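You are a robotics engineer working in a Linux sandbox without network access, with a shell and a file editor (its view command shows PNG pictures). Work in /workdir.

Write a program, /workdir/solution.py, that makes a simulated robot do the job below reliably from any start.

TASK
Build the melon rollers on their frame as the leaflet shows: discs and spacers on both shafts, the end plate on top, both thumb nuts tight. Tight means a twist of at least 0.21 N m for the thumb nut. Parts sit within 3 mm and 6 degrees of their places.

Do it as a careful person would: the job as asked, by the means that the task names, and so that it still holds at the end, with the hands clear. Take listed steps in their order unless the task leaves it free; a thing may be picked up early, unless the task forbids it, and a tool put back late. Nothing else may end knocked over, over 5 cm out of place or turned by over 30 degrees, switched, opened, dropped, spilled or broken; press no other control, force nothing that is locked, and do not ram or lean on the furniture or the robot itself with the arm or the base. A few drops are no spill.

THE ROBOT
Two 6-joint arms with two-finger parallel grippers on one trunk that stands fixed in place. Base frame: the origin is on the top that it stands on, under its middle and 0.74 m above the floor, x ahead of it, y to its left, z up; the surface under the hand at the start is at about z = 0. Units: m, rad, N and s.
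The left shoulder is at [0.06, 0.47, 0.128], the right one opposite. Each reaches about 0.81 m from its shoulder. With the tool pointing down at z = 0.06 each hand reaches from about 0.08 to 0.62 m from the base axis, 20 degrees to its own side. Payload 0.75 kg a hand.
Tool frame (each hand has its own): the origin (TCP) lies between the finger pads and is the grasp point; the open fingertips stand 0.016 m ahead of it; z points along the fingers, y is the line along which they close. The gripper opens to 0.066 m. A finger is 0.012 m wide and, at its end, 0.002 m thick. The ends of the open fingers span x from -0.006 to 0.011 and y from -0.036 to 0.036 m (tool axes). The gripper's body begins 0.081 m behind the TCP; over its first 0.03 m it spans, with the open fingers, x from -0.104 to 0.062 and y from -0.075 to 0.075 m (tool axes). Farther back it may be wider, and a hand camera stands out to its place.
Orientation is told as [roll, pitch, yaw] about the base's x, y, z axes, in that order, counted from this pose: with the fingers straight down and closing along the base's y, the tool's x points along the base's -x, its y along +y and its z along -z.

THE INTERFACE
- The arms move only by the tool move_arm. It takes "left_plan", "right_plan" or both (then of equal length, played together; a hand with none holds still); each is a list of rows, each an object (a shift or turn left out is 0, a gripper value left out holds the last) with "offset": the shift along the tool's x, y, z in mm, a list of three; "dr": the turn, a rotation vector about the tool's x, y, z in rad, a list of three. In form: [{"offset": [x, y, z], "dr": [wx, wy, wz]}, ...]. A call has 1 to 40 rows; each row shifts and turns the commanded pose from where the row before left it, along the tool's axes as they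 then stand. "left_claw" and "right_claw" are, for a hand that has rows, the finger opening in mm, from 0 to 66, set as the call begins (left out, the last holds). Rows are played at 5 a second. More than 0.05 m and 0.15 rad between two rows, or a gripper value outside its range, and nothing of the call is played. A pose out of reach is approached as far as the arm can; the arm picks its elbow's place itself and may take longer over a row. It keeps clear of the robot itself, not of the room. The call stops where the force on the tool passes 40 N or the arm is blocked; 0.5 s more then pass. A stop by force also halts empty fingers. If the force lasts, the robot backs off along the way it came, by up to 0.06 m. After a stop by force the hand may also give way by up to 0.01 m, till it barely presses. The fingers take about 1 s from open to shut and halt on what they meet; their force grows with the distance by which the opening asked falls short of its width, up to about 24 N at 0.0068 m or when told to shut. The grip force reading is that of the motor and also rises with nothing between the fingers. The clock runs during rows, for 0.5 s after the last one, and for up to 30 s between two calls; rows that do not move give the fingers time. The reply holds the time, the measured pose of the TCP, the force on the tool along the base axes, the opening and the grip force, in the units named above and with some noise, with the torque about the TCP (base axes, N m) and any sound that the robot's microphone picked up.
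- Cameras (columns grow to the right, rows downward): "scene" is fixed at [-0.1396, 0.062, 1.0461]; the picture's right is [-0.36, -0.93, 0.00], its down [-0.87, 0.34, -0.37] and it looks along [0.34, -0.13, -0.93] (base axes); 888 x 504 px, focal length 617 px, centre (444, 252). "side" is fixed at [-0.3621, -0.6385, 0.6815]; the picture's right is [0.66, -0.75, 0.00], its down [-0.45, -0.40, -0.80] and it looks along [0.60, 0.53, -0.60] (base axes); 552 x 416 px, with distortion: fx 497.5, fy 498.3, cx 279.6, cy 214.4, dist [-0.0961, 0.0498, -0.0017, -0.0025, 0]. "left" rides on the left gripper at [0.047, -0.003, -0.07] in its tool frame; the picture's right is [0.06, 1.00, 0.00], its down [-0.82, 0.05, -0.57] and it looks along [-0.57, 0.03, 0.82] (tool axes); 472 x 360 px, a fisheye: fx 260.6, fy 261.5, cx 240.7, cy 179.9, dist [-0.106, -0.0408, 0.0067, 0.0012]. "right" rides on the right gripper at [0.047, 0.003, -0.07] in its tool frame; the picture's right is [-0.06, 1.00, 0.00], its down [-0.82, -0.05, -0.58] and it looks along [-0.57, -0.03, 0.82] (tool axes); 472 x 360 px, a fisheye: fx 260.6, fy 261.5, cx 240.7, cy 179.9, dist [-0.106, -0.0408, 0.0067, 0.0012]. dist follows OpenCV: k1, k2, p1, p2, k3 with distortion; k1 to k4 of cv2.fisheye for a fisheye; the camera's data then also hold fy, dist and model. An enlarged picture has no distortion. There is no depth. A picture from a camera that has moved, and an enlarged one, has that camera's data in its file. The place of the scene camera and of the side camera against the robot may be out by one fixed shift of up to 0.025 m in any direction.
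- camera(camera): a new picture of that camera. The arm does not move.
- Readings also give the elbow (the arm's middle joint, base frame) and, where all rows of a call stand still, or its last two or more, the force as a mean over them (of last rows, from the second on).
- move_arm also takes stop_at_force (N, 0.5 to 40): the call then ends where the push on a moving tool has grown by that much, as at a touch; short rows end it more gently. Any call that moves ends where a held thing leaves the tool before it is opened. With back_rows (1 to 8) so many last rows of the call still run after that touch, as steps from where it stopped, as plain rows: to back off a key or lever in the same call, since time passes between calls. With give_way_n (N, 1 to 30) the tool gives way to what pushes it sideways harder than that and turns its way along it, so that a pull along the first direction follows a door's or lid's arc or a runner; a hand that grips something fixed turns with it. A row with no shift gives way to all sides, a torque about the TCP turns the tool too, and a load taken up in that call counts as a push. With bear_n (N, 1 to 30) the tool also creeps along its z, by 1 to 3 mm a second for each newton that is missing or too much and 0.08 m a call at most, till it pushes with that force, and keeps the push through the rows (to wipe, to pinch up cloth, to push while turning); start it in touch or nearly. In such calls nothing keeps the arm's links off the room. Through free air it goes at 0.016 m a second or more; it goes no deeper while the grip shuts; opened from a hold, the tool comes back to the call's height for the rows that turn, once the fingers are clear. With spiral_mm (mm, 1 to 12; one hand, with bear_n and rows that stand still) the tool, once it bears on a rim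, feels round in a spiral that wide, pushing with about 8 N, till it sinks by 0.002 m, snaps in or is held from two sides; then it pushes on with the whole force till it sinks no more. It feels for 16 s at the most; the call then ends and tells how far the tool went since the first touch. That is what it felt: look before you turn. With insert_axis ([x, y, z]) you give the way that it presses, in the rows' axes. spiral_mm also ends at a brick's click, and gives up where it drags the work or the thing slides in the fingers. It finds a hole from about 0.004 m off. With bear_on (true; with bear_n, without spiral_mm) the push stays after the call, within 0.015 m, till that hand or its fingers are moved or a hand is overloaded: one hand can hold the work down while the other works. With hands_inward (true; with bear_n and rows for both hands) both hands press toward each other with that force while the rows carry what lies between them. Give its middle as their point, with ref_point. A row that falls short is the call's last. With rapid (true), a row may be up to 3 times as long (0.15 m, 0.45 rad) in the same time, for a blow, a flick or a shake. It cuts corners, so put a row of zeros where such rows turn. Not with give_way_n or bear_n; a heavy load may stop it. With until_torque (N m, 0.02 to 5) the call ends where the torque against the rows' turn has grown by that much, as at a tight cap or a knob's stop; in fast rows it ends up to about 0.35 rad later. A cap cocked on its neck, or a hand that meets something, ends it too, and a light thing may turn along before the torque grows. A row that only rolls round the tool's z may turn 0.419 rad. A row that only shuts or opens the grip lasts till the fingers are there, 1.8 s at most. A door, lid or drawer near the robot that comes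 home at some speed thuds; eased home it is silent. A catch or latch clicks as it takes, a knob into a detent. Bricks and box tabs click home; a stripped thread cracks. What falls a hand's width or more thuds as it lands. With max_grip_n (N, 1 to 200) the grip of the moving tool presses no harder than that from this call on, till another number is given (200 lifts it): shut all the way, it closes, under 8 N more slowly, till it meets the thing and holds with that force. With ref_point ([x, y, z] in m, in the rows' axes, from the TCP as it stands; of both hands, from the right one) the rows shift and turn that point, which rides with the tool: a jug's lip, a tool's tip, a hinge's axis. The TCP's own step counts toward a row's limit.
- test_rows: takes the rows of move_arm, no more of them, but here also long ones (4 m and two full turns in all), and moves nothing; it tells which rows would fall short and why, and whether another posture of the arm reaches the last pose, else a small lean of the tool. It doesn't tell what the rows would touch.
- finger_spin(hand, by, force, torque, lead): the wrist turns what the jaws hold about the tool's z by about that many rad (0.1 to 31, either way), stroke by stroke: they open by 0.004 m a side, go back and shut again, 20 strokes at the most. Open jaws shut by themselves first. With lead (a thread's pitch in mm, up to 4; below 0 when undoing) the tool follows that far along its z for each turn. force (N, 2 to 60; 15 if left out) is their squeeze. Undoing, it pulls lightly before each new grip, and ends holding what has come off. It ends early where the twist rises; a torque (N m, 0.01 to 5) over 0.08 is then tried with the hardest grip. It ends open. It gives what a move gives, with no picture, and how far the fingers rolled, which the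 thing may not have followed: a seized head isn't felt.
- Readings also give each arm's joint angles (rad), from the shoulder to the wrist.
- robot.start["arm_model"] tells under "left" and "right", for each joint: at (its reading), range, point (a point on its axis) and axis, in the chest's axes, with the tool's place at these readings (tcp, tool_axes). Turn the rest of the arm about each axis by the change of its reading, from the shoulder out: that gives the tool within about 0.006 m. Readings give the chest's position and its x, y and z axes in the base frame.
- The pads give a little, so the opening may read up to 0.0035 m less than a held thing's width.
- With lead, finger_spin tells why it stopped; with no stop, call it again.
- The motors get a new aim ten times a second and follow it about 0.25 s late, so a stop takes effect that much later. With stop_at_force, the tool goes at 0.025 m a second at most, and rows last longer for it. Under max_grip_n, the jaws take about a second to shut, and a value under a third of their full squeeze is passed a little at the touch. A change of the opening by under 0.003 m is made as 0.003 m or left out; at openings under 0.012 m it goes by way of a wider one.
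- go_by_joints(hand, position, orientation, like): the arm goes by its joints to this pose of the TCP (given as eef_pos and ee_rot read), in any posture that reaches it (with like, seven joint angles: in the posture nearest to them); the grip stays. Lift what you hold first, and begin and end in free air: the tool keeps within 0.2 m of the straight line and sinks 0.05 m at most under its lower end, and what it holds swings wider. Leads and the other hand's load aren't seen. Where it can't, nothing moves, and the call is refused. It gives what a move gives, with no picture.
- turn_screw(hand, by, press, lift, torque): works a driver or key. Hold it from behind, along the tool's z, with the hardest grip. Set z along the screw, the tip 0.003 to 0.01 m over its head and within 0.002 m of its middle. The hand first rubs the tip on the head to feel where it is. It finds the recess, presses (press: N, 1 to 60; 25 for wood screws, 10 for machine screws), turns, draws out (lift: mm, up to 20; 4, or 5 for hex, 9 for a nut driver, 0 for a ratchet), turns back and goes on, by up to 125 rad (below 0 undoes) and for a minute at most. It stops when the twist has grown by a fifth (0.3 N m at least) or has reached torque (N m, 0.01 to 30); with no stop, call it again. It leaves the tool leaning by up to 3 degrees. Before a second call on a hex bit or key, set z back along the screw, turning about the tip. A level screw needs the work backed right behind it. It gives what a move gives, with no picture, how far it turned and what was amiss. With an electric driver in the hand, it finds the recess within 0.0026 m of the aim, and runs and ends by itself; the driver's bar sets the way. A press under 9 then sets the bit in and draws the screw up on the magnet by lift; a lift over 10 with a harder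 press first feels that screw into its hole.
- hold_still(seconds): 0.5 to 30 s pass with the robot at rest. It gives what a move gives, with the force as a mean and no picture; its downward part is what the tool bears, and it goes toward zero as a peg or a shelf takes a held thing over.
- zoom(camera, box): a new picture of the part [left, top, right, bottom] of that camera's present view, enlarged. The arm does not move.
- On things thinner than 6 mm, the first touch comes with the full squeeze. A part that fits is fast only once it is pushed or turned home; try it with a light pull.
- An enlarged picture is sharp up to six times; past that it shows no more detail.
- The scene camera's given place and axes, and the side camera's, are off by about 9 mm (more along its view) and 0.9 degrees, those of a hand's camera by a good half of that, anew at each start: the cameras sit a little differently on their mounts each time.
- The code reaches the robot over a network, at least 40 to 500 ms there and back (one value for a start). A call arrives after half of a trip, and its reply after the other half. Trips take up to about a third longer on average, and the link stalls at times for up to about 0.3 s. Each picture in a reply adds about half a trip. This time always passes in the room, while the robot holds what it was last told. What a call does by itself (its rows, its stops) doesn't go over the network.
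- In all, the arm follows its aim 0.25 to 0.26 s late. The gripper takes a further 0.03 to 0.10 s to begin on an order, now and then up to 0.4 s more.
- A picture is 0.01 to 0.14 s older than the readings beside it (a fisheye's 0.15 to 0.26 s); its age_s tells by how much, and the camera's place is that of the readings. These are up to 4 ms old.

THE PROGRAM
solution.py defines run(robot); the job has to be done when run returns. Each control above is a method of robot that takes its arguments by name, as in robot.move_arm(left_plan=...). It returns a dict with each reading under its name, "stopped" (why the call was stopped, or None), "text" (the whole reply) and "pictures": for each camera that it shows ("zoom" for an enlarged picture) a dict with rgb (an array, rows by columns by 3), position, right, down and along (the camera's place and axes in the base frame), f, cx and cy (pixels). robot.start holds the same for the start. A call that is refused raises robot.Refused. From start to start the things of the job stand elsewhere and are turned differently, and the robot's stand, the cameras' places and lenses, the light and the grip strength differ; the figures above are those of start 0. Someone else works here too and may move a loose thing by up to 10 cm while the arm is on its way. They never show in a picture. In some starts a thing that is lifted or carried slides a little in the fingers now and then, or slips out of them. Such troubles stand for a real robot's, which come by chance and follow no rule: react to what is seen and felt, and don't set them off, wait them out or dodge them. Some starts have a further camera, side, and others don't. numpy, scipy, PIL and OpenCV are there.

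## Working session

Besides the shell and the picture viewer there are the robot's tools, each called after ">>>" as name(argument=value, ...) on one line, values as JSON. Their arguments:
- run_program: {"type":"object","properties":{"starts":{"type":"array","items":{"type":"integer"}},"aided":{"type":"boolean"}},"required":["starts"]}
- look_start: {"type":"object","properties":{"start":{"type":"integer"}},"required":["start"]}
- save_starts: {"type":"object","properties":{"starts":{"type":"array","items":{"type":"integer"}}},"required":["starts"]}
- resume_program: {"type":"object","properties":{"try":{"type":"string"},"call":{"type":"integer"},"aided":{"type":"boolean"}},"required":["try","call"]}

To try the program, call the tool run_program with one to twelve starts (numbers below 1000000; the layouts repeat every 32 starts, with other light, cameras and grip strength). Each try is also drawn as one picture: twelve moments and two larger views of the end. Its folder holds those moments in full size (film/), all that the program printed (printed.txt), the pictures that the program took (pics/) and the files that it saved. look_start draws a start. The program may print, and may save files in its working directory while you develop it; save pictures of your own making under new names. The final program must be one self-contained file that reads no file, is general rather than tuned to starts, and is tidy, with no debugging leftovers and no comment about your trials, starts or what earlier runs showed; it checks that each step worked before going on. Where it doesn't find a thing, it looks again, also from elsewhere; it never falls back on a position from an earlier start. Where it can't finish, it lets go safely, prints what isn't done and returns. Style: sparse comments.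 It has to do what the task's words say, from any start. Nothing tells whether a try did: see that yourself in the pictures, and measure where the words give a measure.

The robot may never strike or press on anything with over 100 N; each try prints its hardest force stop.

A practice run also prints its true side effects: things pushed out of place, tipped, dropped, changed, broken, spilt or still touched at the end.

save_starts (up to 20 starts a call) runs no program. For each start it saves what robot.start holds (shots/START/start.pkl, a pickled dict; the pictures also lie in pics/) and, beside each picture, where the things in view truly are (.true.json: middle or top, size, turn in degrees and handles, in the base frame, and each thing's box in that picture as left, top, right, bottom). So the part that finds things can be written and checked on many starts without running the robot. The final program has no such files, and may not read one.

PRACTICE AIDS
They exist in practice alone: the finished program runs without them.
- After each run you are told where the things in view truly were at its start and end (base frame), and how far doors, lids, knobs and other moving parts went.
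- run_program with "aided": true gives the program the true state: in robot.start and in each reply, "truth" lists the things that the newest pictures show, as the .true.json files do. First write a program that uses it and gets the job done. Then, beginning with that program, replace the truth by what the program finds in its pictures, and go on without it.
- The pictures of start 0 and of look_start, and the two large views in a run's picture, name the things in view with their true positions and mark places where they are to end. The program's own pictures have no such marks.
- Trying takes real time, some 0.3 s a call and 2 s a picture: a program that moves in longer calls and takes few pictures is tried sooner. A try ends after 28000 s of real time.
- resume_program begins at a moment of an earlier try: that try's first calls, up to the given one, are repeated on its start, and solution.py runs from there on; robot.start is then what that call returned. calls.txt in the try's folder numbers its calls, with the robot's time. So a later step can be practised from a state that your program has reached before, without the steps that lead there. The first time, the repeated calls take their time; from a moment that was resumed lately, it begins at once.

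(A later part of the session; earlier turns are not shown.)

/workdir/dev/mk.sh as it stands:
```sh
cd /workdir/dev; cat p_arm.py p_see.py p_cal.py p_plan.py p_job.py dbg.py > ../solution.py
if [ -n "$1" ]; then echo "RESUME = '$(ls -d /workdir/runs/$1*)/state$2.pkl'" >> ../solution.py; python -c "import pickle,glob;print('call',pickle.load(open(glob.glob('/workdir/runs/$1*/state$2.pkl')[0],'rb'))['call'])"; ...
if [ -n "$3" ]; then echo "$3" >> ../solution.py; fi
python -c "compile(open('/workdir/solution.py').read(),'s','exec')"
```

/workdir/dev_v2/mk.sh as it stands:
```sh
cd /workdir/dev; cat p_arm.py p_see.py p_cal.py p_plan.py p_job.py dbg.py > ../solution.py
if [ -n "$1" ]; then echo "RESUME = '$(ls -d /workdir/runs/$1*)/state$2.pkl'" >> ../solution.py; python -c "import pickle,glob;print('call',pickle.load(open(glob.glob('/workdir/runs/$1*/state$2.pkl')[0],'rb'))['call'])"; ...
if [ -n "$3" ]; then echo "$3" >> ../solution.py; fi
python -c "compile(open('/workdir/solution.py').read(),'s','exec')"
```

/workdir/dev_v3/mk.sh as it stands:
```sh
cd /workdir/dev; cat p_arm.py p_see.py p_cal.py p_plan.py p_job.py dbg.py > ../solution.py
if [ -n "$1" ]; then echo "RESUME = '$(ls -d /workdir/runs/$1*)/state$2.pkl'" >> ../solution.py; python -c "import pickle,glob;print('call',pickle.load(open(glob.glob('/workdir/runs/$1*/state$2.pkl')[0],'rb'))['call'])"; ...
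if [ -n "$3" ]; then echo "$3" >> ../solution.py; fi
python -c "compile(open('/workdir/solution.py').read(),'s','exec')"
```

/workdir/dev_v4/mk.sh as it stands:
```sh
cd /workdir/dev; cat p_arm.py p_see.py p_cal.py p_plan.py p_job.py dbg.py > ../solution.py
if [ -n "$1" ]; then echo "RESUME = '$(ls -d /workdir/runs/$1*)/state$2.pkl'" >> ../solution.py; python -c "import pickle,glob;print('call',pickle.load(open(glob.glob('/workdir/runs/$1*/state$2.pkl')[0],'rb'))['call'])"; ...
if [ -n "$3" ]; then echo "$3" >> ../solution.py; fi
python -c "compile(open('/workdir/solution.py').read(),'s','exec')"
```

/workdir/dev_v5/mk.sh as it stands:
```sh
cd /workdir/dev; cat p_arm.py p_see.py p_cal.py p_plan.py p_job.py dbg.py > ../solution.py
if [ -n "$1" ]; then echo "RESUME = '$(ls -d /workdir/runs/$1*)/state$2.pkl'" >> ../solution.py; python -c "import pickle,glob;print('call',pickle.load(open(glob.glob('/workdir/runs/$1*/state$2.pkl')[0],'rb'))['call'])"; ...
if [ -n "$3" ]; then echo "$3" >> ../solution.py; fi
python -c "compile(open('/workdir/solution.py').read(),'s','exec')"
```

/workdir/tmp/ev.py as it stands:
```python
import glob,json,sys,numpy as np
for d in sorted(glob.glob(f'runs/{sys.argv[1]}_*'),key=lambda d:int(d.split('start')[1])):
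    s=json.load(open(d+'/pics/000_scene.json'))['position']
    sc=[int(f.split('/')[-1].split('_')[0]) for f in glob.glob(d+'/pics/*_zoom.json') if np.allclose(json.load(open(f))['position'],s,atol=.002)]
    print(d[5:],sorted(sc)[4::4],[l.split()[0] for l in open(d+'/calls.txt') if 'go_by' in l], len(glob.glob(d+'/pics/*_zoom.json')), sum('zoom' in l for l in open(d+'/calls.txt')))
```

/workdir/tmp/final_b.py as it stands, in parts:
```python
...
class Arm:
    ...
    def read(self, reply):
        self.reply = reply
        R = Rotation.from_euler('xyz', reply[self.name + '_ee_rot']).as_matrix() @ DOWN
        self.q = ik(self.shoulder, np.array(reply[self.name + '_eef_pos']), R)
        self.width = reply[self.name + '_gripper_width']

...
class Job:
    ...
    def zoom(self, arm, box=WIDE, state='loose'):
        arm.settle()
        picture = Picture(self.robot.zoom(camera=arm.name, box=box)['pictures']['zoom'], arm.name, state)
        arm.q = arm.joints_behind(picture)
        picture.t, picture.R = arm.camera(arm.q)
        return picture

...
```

View /workdir/tmp/a.png

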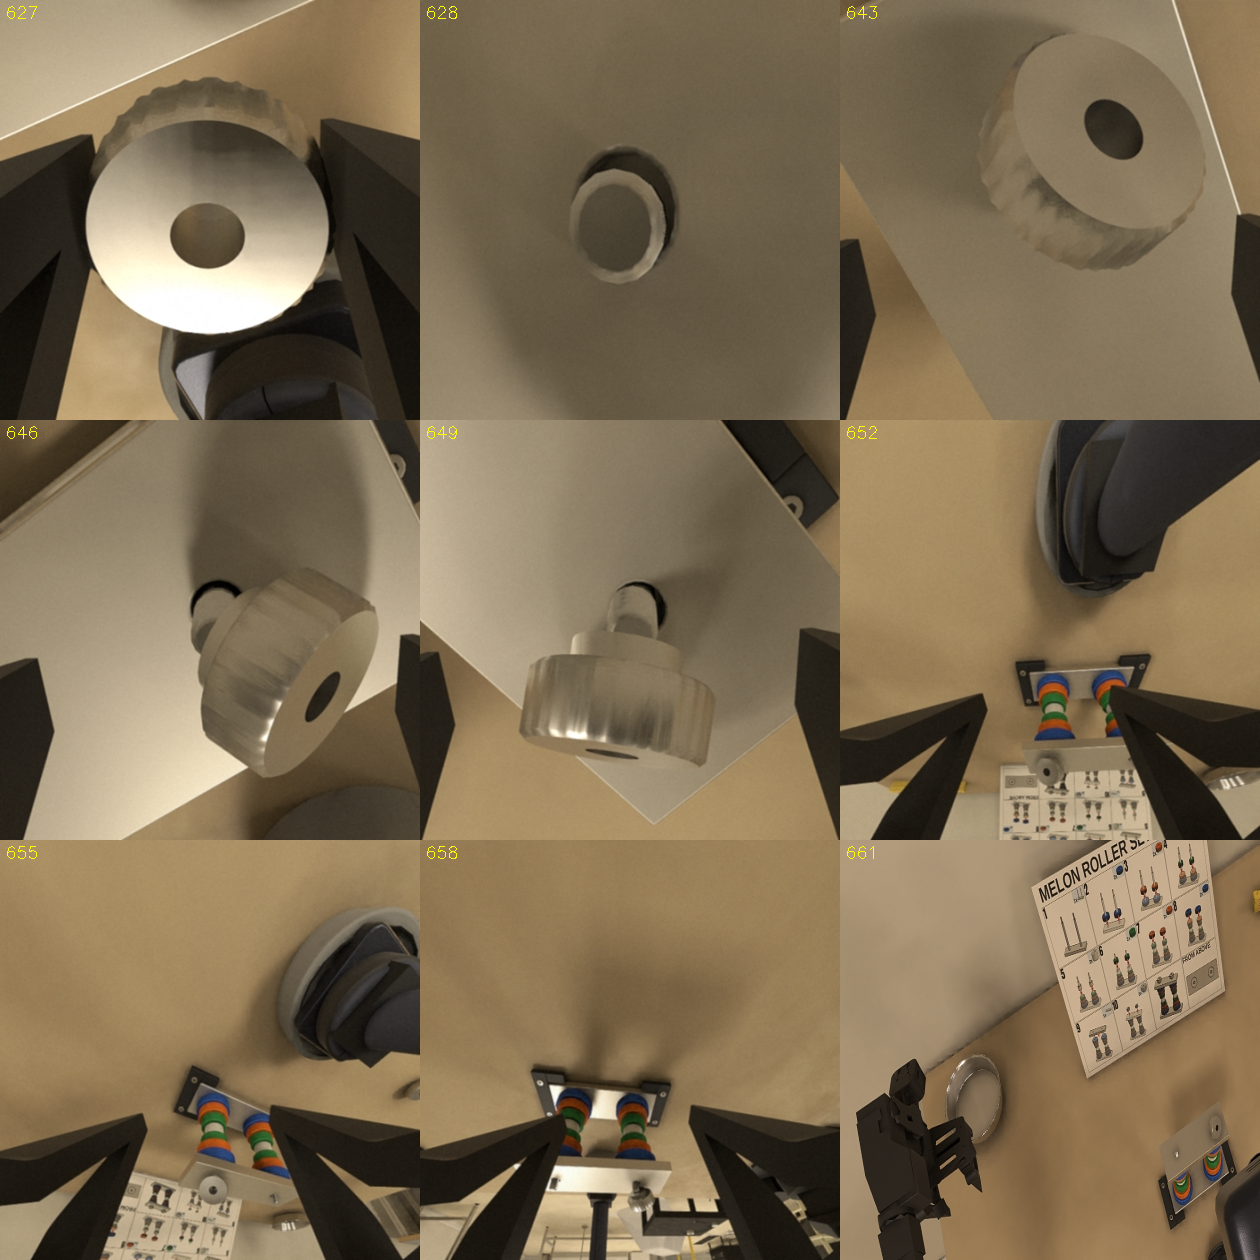

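```bash
cd /workdir && bash dev/mk.sh && cat tmp/nut.py
```

```text
import sys,glob,re
for d in sorted(sum([glob.glob(f'runs/{a}_*') for a in sys.argv[1:]],[])):
    out=[];tot=0;slow=[];seat=[];low=[]
    for l in list(open(d+'/log.txt')):
        w=l.split()
        if w[1]=='turn':
            if w[2]=='0.15': tot+=float(w[3])
            else: slow.append(w[3]+('*' if w[-1]=='True' else '!'+w[2]))
        if w[1]=='seated' and w[2]=='thumb':
            seat.append(re.findall(r'-?\d+\.?\d*',l[l.index('['):])[2])
            if tot: out.append(f'{tot:.1f} {slow} z{seat}'.replace("'",'')); tot=0;slow=[];seat=[]
    print(d[5:],' | '.join(out))
```

>>> run_program(starts=[21028,30024])

```text
start 21028: the program ran to its end; ended at 1530 s after 824 calls; force stops 0; side effects: none; picture: runs/044_start21028/film.png
truly, at the start (base frame, m): large disc middle [0.216, -0.213, 0.009], turned -123.0 degrees; large disc middle [0.148, 0.347, 0.009], turned -12.0 degrees; medium disc middle [0.372, -0.275, 0.009], turned 168.0 degrees; medium disc middle [0.062, 0.329, 0.009], turned 30.0 degrees; small disc middle [0.272, -0.087, 0.009], turned -128.0 degrees; small disc middle [0.298, -0.314, 0.009], turned 170.0 degrees; spacer sleeve middle [0.375, 0.339, 0.01], turned 86.0 degrees; spacer sleeve middle [0.256, 0.417, 0.01], turned -136.0 degrees; small disc middle [-0.028, -0.107, 0.009], turned 14.0 degrees; small disc middle [0.234, -0.458, 0.009], turned -25.0 degrees; medium disc middle [0.341, 0.194, 0.009], turned -117.0 degrees; medium disc middle [0.312, -0.163, 0.009], turned 165.0 degrees; large disc middle [0.164, 0.182, 0.009], turned -57.0 degrees; large disc middle [0.221, -0.301, 0.009], turned 48.0 degrees; end plate middle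 [0.31, 0.068, 0.006], turned -169.0 degrees; thumb nut middle [0.011, 0.221, 0.009], turned 86.0 degrees
truly, at the end (base frame, m): large disc middle [0.175, -0.045, 0.021], turned -111.0 degrees; large disc middle [0.176, 0.043, 0.125], turned -31.0 degrees; medium disc middle [0.175, -0.045, 0.108], turned -154.0 degrees; medium disc middle [0.175, 0.043, 0.108], turned -41.0 degrees; small disc middle [0.176, -0.044, 0.054], turned -123.0 degrees; small disc middle [0.175, -0.045, 0.091], turned -151.0 degrees; spacer sleeve middle [0.176, 0.043, 0.073], turned 38.0 degrees; spacer sleeve middle [0.175, -0.044, 0.073], turned -117.0 degrees; small disc middle [0.176, 0.043, 0.091], turned -15.0 degrees; small disc middle [0.176, 0.043, 0.054], turned 120.0 degrees; medium disc middle [0.176, 0.043, 0.037], turned -144.0 degrees; medium disc middle [0.175, -0.045, 0.037], turned -166.0 degrees; large disc middle [0.176, 0.043, 0.021], turned -54.0 degrees; large disc middle [0.176, -0.045, 0.125], turned 78.0 degrees; end plate middle [0.176, -0.002, 0.142], turned 90.0 degrees; thumb nut middle [0.176, 0.043, 0.156], turned 177.0 degrees
time 1529.4 left 0

start 30024: the program ran to its end; ended at 1535 s after 850 calls; force stops 0; side effects: none; picture: runs/044_start30024/film.png
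truly, at the start (base frame, m): large disc middle [0.33, -0.09, 0.009], turned 30.0 degrees; large disc middle [0.23, 0.284, 0.009], turned -177.0 degrees; medium disc middle [0.23, -0.473, 0.009], turned -44.0 degrees; medium disc middle [0.102, 0.181, 0.009], turned 62.0 degrees; small disc middle [0.199, 0.177, 0.009], turned 16.0 degrees; small disc middle [0.151, -0.176, 0.009], turned 149.0 degrees; spacer sleeve middle [0.351, 0.228, 0.01], turned -150.0 degrees; spacer sleeve middle [0.108, 0.305, 0.01], turned -6.0 degrees; small disc middle [0.341, -0.224, 0.009], turned -34.0 degrees; small disc middle [0.346, 0.031, 0.009], turned -48.0 degrees; medium disc middle [-0.105, 0.042, 0.009], turned 155.0 degrees; medium disc middle [0.225, -0.344, 0.009], turned 167.0 degrees; large disc middle [0.153, 0.106, 0.009], turned -80.0 degrees; large disc middle [0.056, -0.314, 0.009], turned -19.0 degrees; end plate middle [0.222, -0.022, 0.006], turned 76.0 degrees; thumb nut middle [0.322, 0.125, 0.009], turned 77.0 degrees
truly, at the end (base frame, m): large disc middle [0.125, -0.094, 0.021], turned 63.0 degrees; large disc middle [0.125, -0.005, 0.021], turned 147.0 degrees; medium disc middle [0.125, -0.094, 0.037], turned 34.0 degrees; medium disc middle [0.125, -0.005, 0.037], turned 57.0 degrees; small disc middle [0.125, -0.006, 0.054], turned -9.0 degrees; small disc middle [0.124, -0.094, 0.091], turned 151.0 degrees; spacer sleeve middle [0.125, -0.006, 0.073], turned 172.0 degrees; spacer sleeve middle [0.124, -0.094, 0.073], turned 63.0 degrees; small disc middle [0.125, -0.094, 0.054], turned 4.0 degrees; small disc middle [0.126, -0.006, 0.091], turned -80.0 degrees; medium disc middle [0.125, -0.005, 0.108], turned -58.0 degrees; medium disc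 middle [0.125, -0.094, 0.108], turned -148.0 degrees; large disc middle [0.125, -0.005, 0.125], turned -89.0 degrees; large disc middle [0.124, -0.094, 0.125], turned -29.0 degrees; end plate middle [0.125, -0.049, 0.142], turned 89.0 degrees; thumb nut middle [0.125, -0.006, 0.156], turned 93.0 degrees
time 1534.9 left 0
```

```bash
cd /workdir && cat > solution.py <<'E'
import numpy as np
def run(robot):
    s=robot.start
    for k in ('time','right_eef_pos','right_ee_rot','right_contact_force','right_ft_torque','right_gripper_width','right_grasp_force','left_eef_pos'): print(k,s.get(k))
    robot.zoom(camera='right',box=[165,120,315,270])
E
grep -n "pics" -r tmp/ev.py | head; python tmp/nut.py 044; grep -n -A22 "STEP 15" runs/044_start21028/log.txt | cut -c1-170
```

```text
3:    s=json.load(open(d+'/pics/000_scene.json'))['position']
4:    sc=[int(f.split('/')[-1].split('_')[0]) for f in glob.glob(d+'/pics/*_zoom.json') if np.allclose(json.load(open(f))['position'],s,atol=.002)]
5:    print(d[5:],sorted(sc)[4::4],[l.split()[0] for l in open(d+'/calls.txt') if 'go_by' in l], len(glob.glob(d+'/pics/*_zoom.json')), sum('zoom' in l for l in open(d+'/calls.txt')))
044_start21028 38.2 [0.484*, 0.49*] z[4.8, -2.5] | 36.7 [0.213*, 0.212*] z[2.9, -4.1]
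044_start30024 36.6 [0.445*, 0.477*] z[5.2, -1.9] | 36.7 [0.48*, 0.094*] z[5.9, -0.9]
285:635 STEP 15 ('thumb nut', 0) 1148.4
286-635 pick 1049.6 thumb nut right [ 389.7 -139.3   17. ] lean 0 cost 0.0
287-639 creep [-0.7  0.4  0.2]
288-643 creep [-0.7  0.6  0.2]
289-643 close [ 0.8  0.8 -0.5] 0.75
290-645 at [-0.2  0.7 -0.2] [-7.3 -8.  -3.6]
291-646 grip 0.0286 25.0
292-650 keys {'3.15 times; it has an f, cx and cy of its own': ''}
293-650 creep [-0.8 -0.4  0.1]
294-650 held thumb nut [ 0.4 -0.1 -2.9] [-0.1  0.   0. ] 0.83
295-651 keys {'4.42 times; it has an f, cx and cy of its own': ''}
296-651 stub 0 [0.3 1.3 0.9] 0.68
297-658 lower [-0.8 -0.6 -0.3] [-0.1  1.3  7.4]
298-662 lower [ 0.1 -1.1 -4.1] [0.6 3.6 4.8]
299-668 keys {'3.36 times; it has an f, cx and cy of its own': ''}
300-668 seated thumb nut 0 [0.4 0.3 4.8] [ 0.9 -0.4 -0. ] 0.7 ['spacer', 'thumb nut']
301-677 turn 0.15 5.601 8.8 [0.1 0.3 1.5] 0.0289 0.0 [2.  3.1 1.4] False
302-683 turn 0.15 5.604 7.7 [-0.2 -0.2 -0.7] 0.0282 0.04 [-0.8 -4.6 -0.1] False
303-687 turn 0.15 5.591 6.6 [-0.2  0.1 -0.1] 0.0289 0.06 [1.  3.3 2.6] False
304-691 turn 0.15 5.59 5.5 [-0.   1.1 -0.3] 0.0289 0.04 [ 0.5  2.9 -0.8] False
305-695 turn 0.15 5.582 4.4 [ 0.4 -0.  -0.2] 0.0282 0.06 [0.7 3.9 2.5] False
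306-700 turn 0.15 5.606 3.2 [-0.   0.4 -1.5] 0.0289 0.04 [0.7 2.5 0.6] False
307-704 keys {'stopped in row 24 (right hand)': 'the torque grew by the amount asked; the commanded pose is now the measured one'}
```

>>> resume_program(try="043_start21028", call=637)

```text
start 21028: the program ran to its end; ended at 1161 s after 1 calls; force stops 0; side effects: roll nut b is still touched; picture: runs/045_start21028/film.png
truly, at the start (base frame, m): large disc middle [0.216, -0.213, 0.009], turned -123.0 degrees; large disc middle [0.148, 0.347, 0.009], turned -12.0 degrees; medium disc middle [0.372, -0.275, 0.009], turned 168.0 degrees; medium disc middle [0.062, 0.329, 0.009], turned 30.0 degrees; small disc middle [0.272, -0.087, 0.009], turned -128.0 degrees; small disc middle [0.298, -0.314, 0.009], turned 170.0 degrees; spacer sleeve middle [0.375, 0.339, 0.01], turned 86.0 degrees; spacer sleeve middle [0.256, 0.417, 0.01], turned -136.0 degrees; small disc middle [-0.028, -0.107, 0.009], turned 14.0 degrees; small disc middle [0.234, -0.458, 0.009], turned -25.0 degrees; medium disc middle [0.341, 0.194, 0.009], turned -117.0 degrees; medium disc middle [0.312, -0.163, 0.009], turned 165.0 degrees; large disc middle [0.164, 0.182, 0.009], turned -57.0 degrees; large disc middle [0.221, -0.301, 0.009], turned 48.0 degrees; end plate middle [0.31, 0.068, 0.006], turned -169.0 degrees; thumb nut middle [0.011, 0.221, 0.009], turned 86.0 degrees
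truly, at the end (base frame, m): large disc middle [0.175, -0.045, 0.021], turned -108.0 degrees; large disc middle [0.175, 0.043, 0.125], turned -31.0 degrees; medium disc middle [0.175, -0.045, 0.108], turned -153.0 degrees; medium disc middle [0.175, 0.043, 0.108], turned -47.0 degrees; small disc middle [0.174, -0.045, 0.054], turned -122.0 degrees; small disc middle [0.175, -0.045, 0.091], turned -152.0 degrees; spacer sleeve middle [0.175, 0.043, 0.073], turned 37.0 degrees; spacer sleeve middle [0.174, -0.044, 0.073], turned -126.0 degrees; small disc middle [0.174, 0.043, 0.091], turned -15.0 degrees; small disc middle [0.174, 0.043, 0.054], turned 123.0 degrees; medium disc middle [0.174, 0.043, 0.037], turned -144.0 degrees; medium disc middle [0.174, -0.045, 0.037], turned 178.0 degrees; large disc middle [0.175, 0.043, 0.021], turned -55.0 degrees; large disc middle [0.175, -0.045, 0.125], turned 78.0 degrees; end plate middle [0.175, -0.001, 0.142], turned 90.0 degrees; thumb nut middle [0.011, 0.221, 0.009], turned 86.0 degrees
time 1160.3
right_eef_pos [0.1741, -0.045, 0.1769]
right_ee_rot [-0.009, 0.026, 2.786]
right_contact_force [0.2, 0.9, 4.5]
right_ft_torque [-0.15, -0.03, -0.04]
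right_gripper_width 0.0282
right_grasp_force 25.1
left_eef_pos [0.2747, 0.4665, 0.2506]
```

```bash
cd /workdir && ls runs/045_start21028/pics; cat runs/045_start21028/calls.txt | tail -3; python - <<'E'
import cv2,glob,numpy as np
f=glob.glob('runs/045_start21028/pics/*zoom.png')[0]
a=cv2.imread(f); b=cv2.imread(sorted(glob.glob('runs/045_start21028/film/*'))[-1])
print(a.shape,b.shape)
E
```

```text
697_zoom.json
697_zoom.png
636 1157.9 s move_arm
637 1160.3 s move_arm
638 1160.6 s zoom
(472, 472, 3) (400, 640, 3)
```

View /workdir/runs/045_start21028/pics/697_zoom.png

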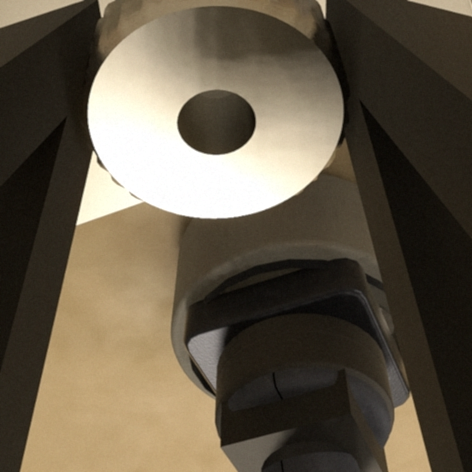

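>>> resume_program(try="043_start21028", call=632)

```text
start 21028: the program ran to its end; ended at 1152 s after 1 calls; force stops 0; side effects: roll nut b is still touched; picture: runs/046_start21028/film.png
truly, at the start (base frame, m): large disc middle [0.216, -0.213, 0.009], turned -123.0 degrees; large disc middle [0.148, 0.347, 0.009], turned -12.0 degrees; medium disc middle [0.372, -0.275, 0.009], turned 168.0 degrees; medium disc middle [0.062, 0.329, 0.009], turned 30.0 degrees; small disc middle [0.272, -0.087, 0.009], turned -128.0 degrees; small disc middle [0.298, -0.314, 0.009], turned 170.0 degrees; spacer sleeve middle [0.375, 0.339, 0.01], turned 86.0 degrees; spacer sleeve middle [0.256, 0.417, 0.01], turned -136.0 degrees; small disc middle [-0.028, -0.107, 0.009], turned 14.0 degrees; small disc middle [0.234, -0.458, 0.009], turned -25.0 degrees; medium disc middle [0.341, 0.194, 0.009], turned -117.0 degrees; medium disc middle [0.312, -0.163, 0.009], turned 165.0 degrees; large disc middle [0.164, 0.182, 0.009], turned -57.0 degrees; large disc middle [0.221, -0.301, 0.009], turned 48.0 degrees; end plate middle [0.31, 0.068, 0.006], turned -169.0 degrees; thumb nut middle [0.011, 0.221, 0.009], turned 86.0 degrees
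truly, at the end (base frame, m): large disc middle [0.175, -0.045, 0.021], turned -108.0 degrees; large disc middle [0.175, 0.043, 0.125], turned -31.0 degrees; medium disc middle [0.175, -0.045, 0.108], turned -153.0 degrees; medium disc middle [0.175, 0.043, 0.108], turned -47.0 degrees; small disc middle [0.174, -0.045, 0.054], turned -122.0 degrees; small disc middle [0.175, -0.045, 0.091], turned -152.0 degrees; spacer sleeve middle [0.175, 0.043, 0.073], turned 37.0 degrees; spacer sleeve middle [0.174, -0.044, 0.073], turned -126.0 degrees; small disc middle [0.174, 0.043, 0.091], turned -15.0 degrees; small disc middle [0.174, 0.043, 0.054], turned 123.0 degrees; medium disc middle [0.174, 0.043, 0.037], turned -144.0 degrees; medium disc middle [0.174, -0.045, 0.037], turned 178.0 degrees; large disc middle [0.175, 0.043, 0.021], turned -55.0 degrees; large disc middle [0.175, -0.045, 0.125], turned 78.0 degrees; end plate middle [0.175, -0.001, 0.142], turned 90.0 degrees; thumb nut middle [0.011, 0.221, 0.009], turned 86.0 degrees
time 1151.7
right_eef_pos [0.1753, -0.0118, 0.1688]
right_ee_rot [-0.023, 0.026, 2.782]
right_contact_force [3.9, 13.1, 15.0]
right_ft_torque [-0.49, 0.07, 0.0]
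right_gripper_width 0.0289
right_grasp_force 25.1
left_eef_pos [0.2747, 0.4665, 0.2506]
```

>>> resume_program(try="043_start21028", call=638)

```text
start 21028: the program ran to its end; ended at 1163 s after 1 calls; force stops 0; side effects: roll nut b is still touched; picture: runs/047_start21028/film.png
truly, at the start (base frame, m): large disc middle [0.216, -0.213, 0.009], turned -123.0 degrees; large disc middle [0.148, 0.347, 0.009], turned -12.0 degrees; medium disc middle [0.372, -0.275, 0.009], turned 168.0 degrees; medium disc middle [0.062, 0.329, 0.009], turned 30.0 degrees; small disc middle [0.272, -0.087, 0.009], turned -128.0 degrees; small disc middle [0.298, -0.314, 0.009], turned 170.0 degrees; spacer sleeve middle [0.375, 0.339, 0.01], turned 86.0 degrees; spacer sleeve middle [0.256, 0.417, 0.01], turned -136.0 degrees; small disc middle [-0.028, -0.107, 0.009], turned 14.0 degrees; small disc middle [0.234, -0.458, 0.009], turned -25.0 degrees; medium disc middle [0.341, 0.194, 0.009], turned -117.0 degrees; medium disc middle [0.312, -0.163, 0.009], turned 165.0 degrees; large disc middle [0.164, 0.182, 0.009], turned -57.0 degrees; large disc middle [0.221, -0.301, 0.009], turned 48.0 degrees; end plate middle [0.31, 0.068, 0.006], turned -169.0 degrees; thumb nut middle [0.011, 0.221, 0.009], turned 86.0 degrees
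truly, at the end (base frame, m): large disc middle [0.175, -0.045, 0.021], turned -108.0 degrees; large disc middle [0.175, 0.043, 0.125], turned -31.0 degrees; medium disc middle [0.175, -0.045, 0.108], turned -153.0 degrees; medium disc middle [0.175, 0.043, 0.108], turned -47.0 degrees; small disc middle [0.174, -0.045, 0.054], turned -122.0 degrees; small disc middle [0.175, -0.045, 0.091], turned -152.0 degrees; spacer sleeve middle [0.175, 0.043, 0.073], turned 37.0 degrees; spacer sleeve middle [0.174, -0.044, 0.073], turned -126.0 degrees; small disc middle [0.174, 0.043, 0.091], turned -15.0 degrees; small disc middle [0.174, 0.043, 0.054], turned 123.0 degrees; medium disc middle [0.174, 0.043, 0.037], turned -144.0 degrees; medium disc middle [0.174, -0.045, 0.037], turned 178.0 degrees; large disc middle [0.175, 0.043, 0.021], turned -55.0 degrees; large disc middle [0.175, -0.045, 0.125], turned 78.0 degrees; end plate middle [0.175, -0.001, 0.142], turned 90.0 degrees; thumb nut middle [0.011, 0.221, 0.009], turned 86.0 degrees
time 1162.3
right_eef_pos [0.1726, -0.0439, 0.1772]
right_ee_rot [-0.023, -0.011, 1.299]
right_contact_force [-0.3, 2.0, 3.5]
right_ft_torque [-0.19, 0.06, 0.02]
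right_gripper_width 0.0282
right_grasp_force 25.1
left_eef_pos [0.2746, 0.4665, 0.2506]
```

>>> resume_program(try="043_start21028", call=639)

```text
start 21028: the program ran to its end; ended at 1165 s after 1 calls; force stops 0; side effects: none; picture: runs/048_start21028/film.png
truly, at the start (base frame, m): large disc middle [0.216, -0.213, 0.009], turned -123.0 degrees; large disc middle [0.148, 0.347, 0.009], turned -12.0 degrees; medium disc middle [0.372, -0.275, 0.009], turned 168.0 degrees; medium disc middle [0.062, 0.329, 0.009], turned 30.0 degrees; small disc middle [0.272, -0.087, 0.009], turned -128.0 degrees; small disc middle [0.298, -0.314, 0.009], turned 170.0 degrees; spacer sleeve middle [0.375, 0.339, 0.01], turned 86.0 degrees; spacer sleeve middle [0.256, 0.417, 0.01], turned -136.0 degrees; small disc middle [-0.028, -0.107, 0.009], turned 14.0 degrees; small disc middle [0.234, -0.458, 0.009], turned -25.0 degrees; medium disc middle [0.341, 0.194, 0.009], turned -117.0 degrees; medium disc middle [0.312, -0.163, 0.009], turned 165.0 degrees; large disc middle [0.164, 0.182, 0.009], turned -57.0 degrees; large disc middle [0.221, -0.301, 0.009], turned 48.0 degrees; end plate middle [0.31, 0.068, 0.006], turned -169.0 degrees; thumb nut middle [0.011, 0.221, 0.009], turned 86.0 degrees
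truly, at the end (base frame, m): large disc middle [0.175, -0.045, 0.021], turned -108.0 degrees; large disc middle [0.175, 0.043, 0.125], turned -31.0 degrees; medium disc middle [0.175, -0.045, 0.108], turned -153.0 degrees; medium disc middle [0.175, 0.043, 0.108], turned -47.0 degrees; small disc middle [0.174, -0.045, 0.054], turned -122.0 degrees; small disc middle [0.175, -0.045, 0.091], turned -152.0 degrees; spacer sleeve middle [0.175, 0.043, 0.073], turned 37.0 degrees; spacer sleeve middle [0.174, -0.044, 0.073], turned -126.0 degrees; small disc middle [0.174, 0.043, 0.091], turned -15.0 degrees; small disc middle [0.174, 0.043, 0.054], turned 123.0 degrees; medium disc middle [0.174, 0.043, 0.037], turned -144.0 degrees; medium disc middle [0.174, -0.045, 0.037], turned 178.0 degrees; large disc middle [0.175, 0.043, 0.021], turned -55.0 degrees; large disc middle [0.175, -0.045, 0.125], turned 78.0 degrees; end plate middle [0.175, -0.001, 0.142], turned 90.0 degrees; thumb nut middle [0.011, 0.221, 0.009], turned 86.0 degrees
time 1164.3
right_eef_pos [0.1731, -0.0443, 0.1775]
right_ee_rot [-0.024, -0.01, 1.288]
right_contact_force [1.8, 3.9, 2.3]
right_ft_torque [-0.31, 0.14, -0.01]
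right_gripper_width 0.0442
right_grasp_force 0.0
left_eef_pos [0.2746, 0.4665, 0.2506]
```

>>> resume_program(try="043_start21028", call=636)

```text
start 21028: the program ran to its end; ended at 1158 s after 1 calls; force stops 0; side effects: roll nut b is still touched; picture: runs/049_start21028/film.png
truly, at the start (base frame, m): large disc middle [0.216, -0.213, 0.009], turned -123.0 degrees; large disc middle [0.148, 0.347, 0.009], turned -12.0 degrees; medium disc middle [0.372, -0.275, 0.009], turned 168.0 degrees; medium disc middle [0.062, 0.329, 0.009], turned 30.0 degrees; small disc middle [0.272, -0.087, 0.009], turned -128.0 degrees; small disc middle [0.298, -0.314, 0.009], turned 170.0 degrees; spacer sleeve middle [0.375, 0.339, 0.01], turned 86.0 degrees; spacer sleeve middle [0.256, 0.417, 0.01], turned -136.0 degrees; small disc middle [-0.028, -0.107, 0.009], turned 14.0 degrees; small disc middle [0.234, -0.458, 0.009], turned -25.0 degrees; medium disc middle [0.341, 0.194, 0.009], turned -117.0 degrees; medium disc middle [0.312, -0.163, 0.009], turned 165.0 degrees; large disc middle [0.164, 0.182, 0.009], turned -57.0 degrees; large disc middle [0.221, -0.301, 0.009], turned 48.0 degrees; end plate middle [0.31, 0.068, 0.006], turned -169.0 degrees; thumb nut middle [0.011, 0.221, 0.009], turned 86.0 degrees
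truly, at the end (base frame, m): large disc middle [0.175, -0.045, 0.021], turned -108.0 degrees; large disc middle [0.175, 0.043, 0.125], turned -31.0 degrees; medium disc middle [0.175, -0.045, 0.108], turned -153.0 degrees; medium disc middle [0.175, 0.043, 0.108], turned -47.0 degrees; small disc middle [0.174, -0.045, 0.054], turned -122.0 degrees; small disc middle [0.175, -0.045, 0.091], turned -152.0 degrees; spacer sleeve middle [0.175, 0.043, 0.073], turned 37.0 degrees; spacer sleeve middle [0.174, -0.044, 0.073], turned -126.0 degrees; small disc middle [0.174, 0.043, 0.091], turned -15.0 degrees; small disc middle [0.174, 0.043, 0.054], turned 123.0 degrees; medium disc middle [0.174, 0.043, 0.037], turned -144.0 degrees; medium disc middle [0.174, -0.045, 0.037], turned 178.0 degrees; large disc middle [0.175, 0.043, 0.021], turned -55.0 degrees; large disc middle [0.175, -0.045, 0.125], turned 78.0 degrees; end plate middle [0.175, -0.001, 0.142], turned 90.0 degrees; thumb nut middle [0.011, 0.221, 0.009], turned 86.0 degrees
time 1157.9
right_eef_pos [0.1753, -0.0447, 0.1867]
right_ee_rot [0.0, 0.028, 2.782]
right_contact_force [3.3, 11.8, 4.6]
right_ft_torque [-0.37, 0.07, -0.02]
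right_gripper_width 0.0289
right_grasp_force 25.1
left_eef_pos [0.2747, 0.4665, 0.2506]
```

```bash
cd /workdir && python - <<'E'
import cv2,glob,numpy as np
ims=[]
for r,c in (('046',632),('049',636),('045',637),('047',638),('048',639)):
    a=cv2.imread(glob.glob(f'runs/{r}_start21028/pics/*zoom.png')[0]); a=cv2.resize(a,(400,400)); cv2.putText(a,str(c),(5,20),0,.7,(0,255,255),2); ims.append(a)
ims.append(ims[0]*0)
cv2.imwrite('tmp/a.png',np.vstack([np.hstack(ims[:3]),np.hstack(ims[3:])]))
E
grep -h -B0 "lower" runs/03[345]_*/log.txt | wc -l
python - <<'E'
import glob,re,numpy as np
rows=[]
for d in sorted(glob.glob('/workdir/runs/03[345]_*')+glob.glob('/workdir/runs/044_*')):
    L=open(d+'/log.txt').read().split('\n'); on=False; cur=[]
    for l in L:
        w=l.split()
        if len(w)<2: continue
        if w[1]=='held': on='thumb' in l; cur=[]
        if on and w[1]=='lower': cur.append([float(x) for x in re.findall(r'-?\d+\.?\d*',l[l.index('['):])])
        if on and w[1]=='seated' and cur:
            print(d[-14:],len(cur),[ (c[2]) for c in cur],[c[:2] for c in cur[1:]], l[l.index('['):l.index(']')+1], l[l.index('] [')+2:][:24]); on=False
E
```

```text
1854
ns/033_start10 2 [-1.1, -4.9] [[-0.6, 0.3]] [-0.3  0.9  2.1] [ 0.2 -0.2  0. ] 0.79 ['
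ns/033_start10 2 [-1.5, -4.5] [[-0.0, -0.0]] [0.1 0.  2.8] [-0.1 -0.4 -0. ] 0.68 ['
ns/033_start11 2 [-0.2, -4.5] [[0.1, -0.8]] [-0.1 -0.5  2.8] [-0.1 -0.7  0. ] 0.7 ['s
ns/033_start11 2 [-0.1, -4.7] [[0.1, 0.0]] [ 0.2 -1.3  3.4] [-0.2 -0.3  0. ] 0.62 ['
ns/033_start12 2 [-0.4, -4.8] [[-0.6, 0.1]] [-0.1  1.1  3.2] [ 0.1 -0.2  0. ] 0.74 ['
ns/033_start12 2 [-0.8, -4.2] [[-0.7, 0.1]] [-0.2 -0.6  3.6] [-0.1 -0.  -0. ] 0.73 ['
ns/033_start14 2 [-2.9, -3.4] [[0.4, -0.6]] [ 0.3 -0.3  2.4] [0.2 0.  0. ] 0.67 ['spa
ns/033_start14 2 [-0.1, -4.7] [[0.1, -0.3]] [-1.  -1.   3.8] [0.5 0.1 0. ] 0.61 ['spa
ns/033_start15 2 [0.5, -4.7] [[-0.4, -0.1]] [-0.4 -0.2  3.9] [ 0.5 -0.3 -0. ] 0.7 ['s
ns/033_start15 2 [0.3, -4.6] [[-0.1, 0.0]] [-0.7 -0.3  4.1] [ 0.2 -0.2  0. ] 0.68 ['
ns/033_start16 3 [1.0, -0.4, -5.2] [[0.4, 0.8], [-0.4, -0.7]] [-0.3 -0.7  4.1] [ 0.8 -0.7 -0. ] 0.73 ['
ns/033_start16 2 [0.6, -4.8] [[-0.2, 0.7]] [-0.8 -0.6  4.4] [-0.  -0.1 -0. ] 0.65 ['
uns/033_start7 2 [0.9, -4.6] [[0.4, 0.2]] [ 0.1 -0.1  3.9] [ 0.2 -0.6 -0. ] 0.59 ['
uns/033_start7 2 [1.1, -4.8] [[-0.1, 0.0]] [-0.5  0.2  4.1] [0.2 0.4 0. ] 0.68 ['spa
uns/033_start9 2 [0.9, -4.4] [[0.4, 0.2]] [0.2 0.5 3.9] [ 0.4 -0.7 -0. ] 0.72 ['
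uns/033_start9 2 [1.4, -4.7] [[-0.6, -0.2]] [-0.4  0.4  3.6] [ 0.5 -0.3  0. ] 0.7 ['s
ns/034_start17 2 [0.2, -4.8] [[0.0, -0.2]] [-0.6 -0.4  3.7] [ 0.6 -0.6 -0. ] 0.78 ['
ns/034_start17 2 [0.1, -4.6] [[-0.7, 0.3]] [-1.  -0.3  4.1] [ 0.4 -0.  -0. ] 0.79 ['
ns/034_start18 2 [0.3, -4.9] [[0.1, -0.8]] [-0.4 -0.4  3.6] [ 0.6 -0.2 -0. ] 0.8 ['s
ns/034_start18 2 [0.3, -4.9] [[0.5, -0.1]] [ 0.3 -0.4  3.6] [ 0.5 -0.4  0. ] 0.74 ['
ns/034_start20 2 [0.3, -4.7] [[-0.3, -0.0]] [ 0.  -0.2  3.7] [ 0.2 -0.5 -0. ] 0.58 ['
ns/034_start20 2 [0.8, -4.7] [[-0.2, 0.2]] [-1.2  0.2  4.9] [ 0.1 -0.3  0. ] 0.55 ['
ns/034_start21 2 [0.3, -4.6] [[-0.9, 0.6]] [0.6 1.9 4.1] [-0.2  0.2  0. ] 0.59 ['
ns/034_start21 2 [0.1, -4.6] [[0.2, 0.0]] [ 0.9 -0.1  4.2] [ 0.1 -0.2  0. ] 0.63 ['
ns/034_start23 2 [1.7, -4.9] [[-0.3, -0.2]] [ 0.  -0.9  5. ] [ 1.1 -0.3 -0. ] 0.65 ['
ns/034_start23 2 [-1.1, -4.5] [[-0.5, 0.2]] [-0.7  1.   3.1] [-0.2 -0.3 -0. ] 0.71 ['
ns/034_start24 2 [-0.2, -4.9] [[0.2, 0.4]] [-0.5  0.3  2.9] [ 0.8 -0.2 -0. ] 0.74 ['
ns/034_start24 2 [-0.5, -4.7] [[-0.0, 0.2]] [1.2 0.2 3.4] [ 0.3 -0.6  0. ] 0.72 ['
ns/034_start25 2 [-0.2, -4.4] [[0.5, -1.0]] [-0.1 -0.2  2.6] [ 0.2 -0.7 -0. ] 0.6 ['s
ns/034_start25 2 [-0.6, -4.6] [[-0.0, 0.4]] [-0.1 -0.9  3.2] [-0.1 -0.4  0. ] 0.63 ['
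ns/034_start26 2 [0.2, -4.5] [[0.2, -0.0]] [-0.2 -0.6  3.5] [ 0.2 -0.4 -0. ] 0.68 ['
ns/034_start26 2 [1.7, -5.1] [[-0.1, 0.0]] [ 0.9 -0.4  4.5] [0.7 0.1 0. ] 0.74 ['spa
ns/034_start28 2 [-2.7, -4.8] [[0.5, 0.4]] [0.3 0.1 4.2] [ 0.5 -0.3  0. ] 0.71 ['
ns/034_start28 2 [0.1, -5.0] [[-0.3, 0.4]] [ 1.  -0.2  2.9] [ 0.2 -0.2  0. ] 0.55 ['
ns/034_start29 2 [-0.2, -4.4] [[-0.1, -0.3]] [-0.3 -0.1  4. ] [ 0.6 -0.1  0. ] 0.72 ['
ns/034_start29 2 [-0.3, -4.6] [[-0.3, -0.2]] [-0.9  0.5  3.7] [ 0.4 -0.4 -0. ] 0.69 ['
ns/034_start30 2 [0.1, -4.7] [[-0.0, -0.2]] [0.2 0.2 3.3] [ 0.9 -1.  -0. ] 0.71 ['
ns/034_start30 2 [0.4, -4.7] [[0.3, -0.2]] [ 0.4 -1.   4. ] [ 0.4 -0.4 -0. ] 0.64 ['
ns/034_start31 2 [-0.1, -4.4] [[0.2, 0.0]] [-0.5  0.1  3.2] [ 0.  -0.2 -0. ] 0.68 ['
ns/034_start31 2 [0.6, -4.8] [[-0.2, -0.1]] [ 1.  -0.2  3.9] [-0.3 -0.  -0. ] 0.68 ['
ns/035_start64 3 [0.2, -1.9, -5.8] [[0.2, -0.1], [0.1, 0.4]] [-0.4 -0.   3.6] [ 0.5 -0.4 -0. ] 0.64 ['
ns/035_start64 2 [-0.7, -4.3] [[0.1, 0.7]] [-0.2  0.2  3.2] [ 0.3 -0.3 -0. ] 0.65 ['
ns/035_start65 2 [0.1, -4.9] [[-0.3, 0.1]] [-0.5 -0.3  2.8] [ 0.4 -0.9 -0. ] 0.62 ['
ns/035_start65 2 [-0.3, -4.6] [[-0.6, -0.2]] [-0.4 -0.2  2.8] [ 0.2 -0.5 -0. ] 0.65 ['
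ns/035_start66 2 [-1.5, -6.9] [[-0.4, 0.3]] [-0.9  0.   4. ] [ 0.2 -0.3 -0. ] 0.73 ['
ns/035_start66 2 [-2.7, -6.4] [[-0.3, 0.0]] [-0.1  0.7  3.7] [-0.1 -0.4 -0. ] 0.76 ['
ns/035_start67 2 [-2.6, -8.0] [[0.2, -1.1]] [-0.5  0.3  3.3] [ 0.2 -0.  -0. ] 0.62 ['
ns/035_start67 2 [0.1, -4.6] [[-0.5, 0.6]] [-0.8  1.4  3.6] [-0.1 -0.1 -0. ] 0.65 ['
ns/035_start68 2 [0.6, -4.6] [[0.7, 0.0]] [-0.   0.1  4.1] [ 1.  -0.6 -0. ] 0.57 ['
ns/035_start68 2 [-0.4, -4.7] [[0.4, -0.2]] [ 0.9 -0.7  3.3] [ 0.4 -0.3  0. ] 0.71 ['
ns/035_start69 2 [1.4, -4.9] [[0.3, 0.0]] [-0.4 -0.9  5.4] [ 0.7 -0.2 -0. ] 0.57 ['
ns/035_start69 2 [-0.8, -4.8] [[-0.1, 0.5]] [0.4 1.  3. ] [ 0.4 -0.2  0. ] 0.74 ['
ns/035_start70 2 [-3.7, -4.9] [[0.3, 0.3]] [0.6 0.6 1.9] [ 0.2 -0.1 -0. ] 0.68 ['
ns/035_start70 2 [-4.3, -4.7] [[-0.1, 0.1]] [-0.1 -0.2  1.6] [0.2 0.7 0. ] 0.71 ['spa
ns/035_start72 2 [0.0, -6.5] [[0.2, 0.0]] [ 0.1 -0.3  4.5] [ 0.9 -0.3 -0. ] 0.72 ['
ns/035_start72 2 [2.5, -5.1] [[-0.3, 0.4]] [1.3 0.4 5.3] [-0.1  0.2  0. ] 0.74 ['
ns/035_start77 2 [-3.1, -5.1] [[-0.0, 0.1]] [-0.1 -0.4  3.4] [ 0.4 -0.3 -0. ] 0.76 ['
ns/035_start77 2 [-2.6, -4.5] [[-0.3, 0.3]] [-0.4 -0.4  3.6] [ 0.4 -0.  -0. ] 0.77 ['
ns/035_start83 2 [0.9, -5.0] [[-0.7, -0.4]] [ 0.1 -1.   4.2] [ 0.7 -0.7 -0. ] 0.7 ['s
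ns/035_start83 2 [0.9, -4.7] [[-0.6, -0.2]] [-1.2 -0.4  4.3] [-0.1 -0.6 -0. ] 0.67 ['
ns/035_start86 2 [0.9, -4.6] [[-0.4, 0.1]] [0.2 0.9 4.8] [ 0.4 -0.2  0. ] 0.56 ['
ns/035_start86 2 [0.1, -4.5] [[-0.6, -0.0]] [0.1 1.3 3.9] [ 0.1 -0.   0. ] 0.6 ['s
ns/035_start91 2 [0.3, -4.8] [[0.2, -1.0]] [-0.1 -0.8  3.3] [ 0.3 -0.4 -0. ] 0.7 ['s
ns/035_start91 2 [1.1, -4.6] [[-0.4, 0.1]] [0.2 0.  4.4] [ 0.6 -0.3  0. ] 0.59 ['
044_start21028 2 [-0.3, -4.1] [[0.1, -1.1]] [0.4 0.3 4.8] [ 0.9 -0.4 -0. ] 0.7 ['s
044_start21028 2 [-0.8, -4.4] [[-0.1, 0.3]] [ 0.8 -0.5  2.9] [ 0.3 -0.1  0. ] 0.72 ['
044_start30024 2 [0.7, -5.0] [[0.2, 0.5]] [-0.3 -0.3  5.2] [ 0.5  0.1 -0. ] 0.61 ['
044_start30024 2 [2.8, -5.1] [[-0.2, -0.1]] [0.2 0.9 5.9] [ 0.5 -0.2  0. ] 0.72 ['
```

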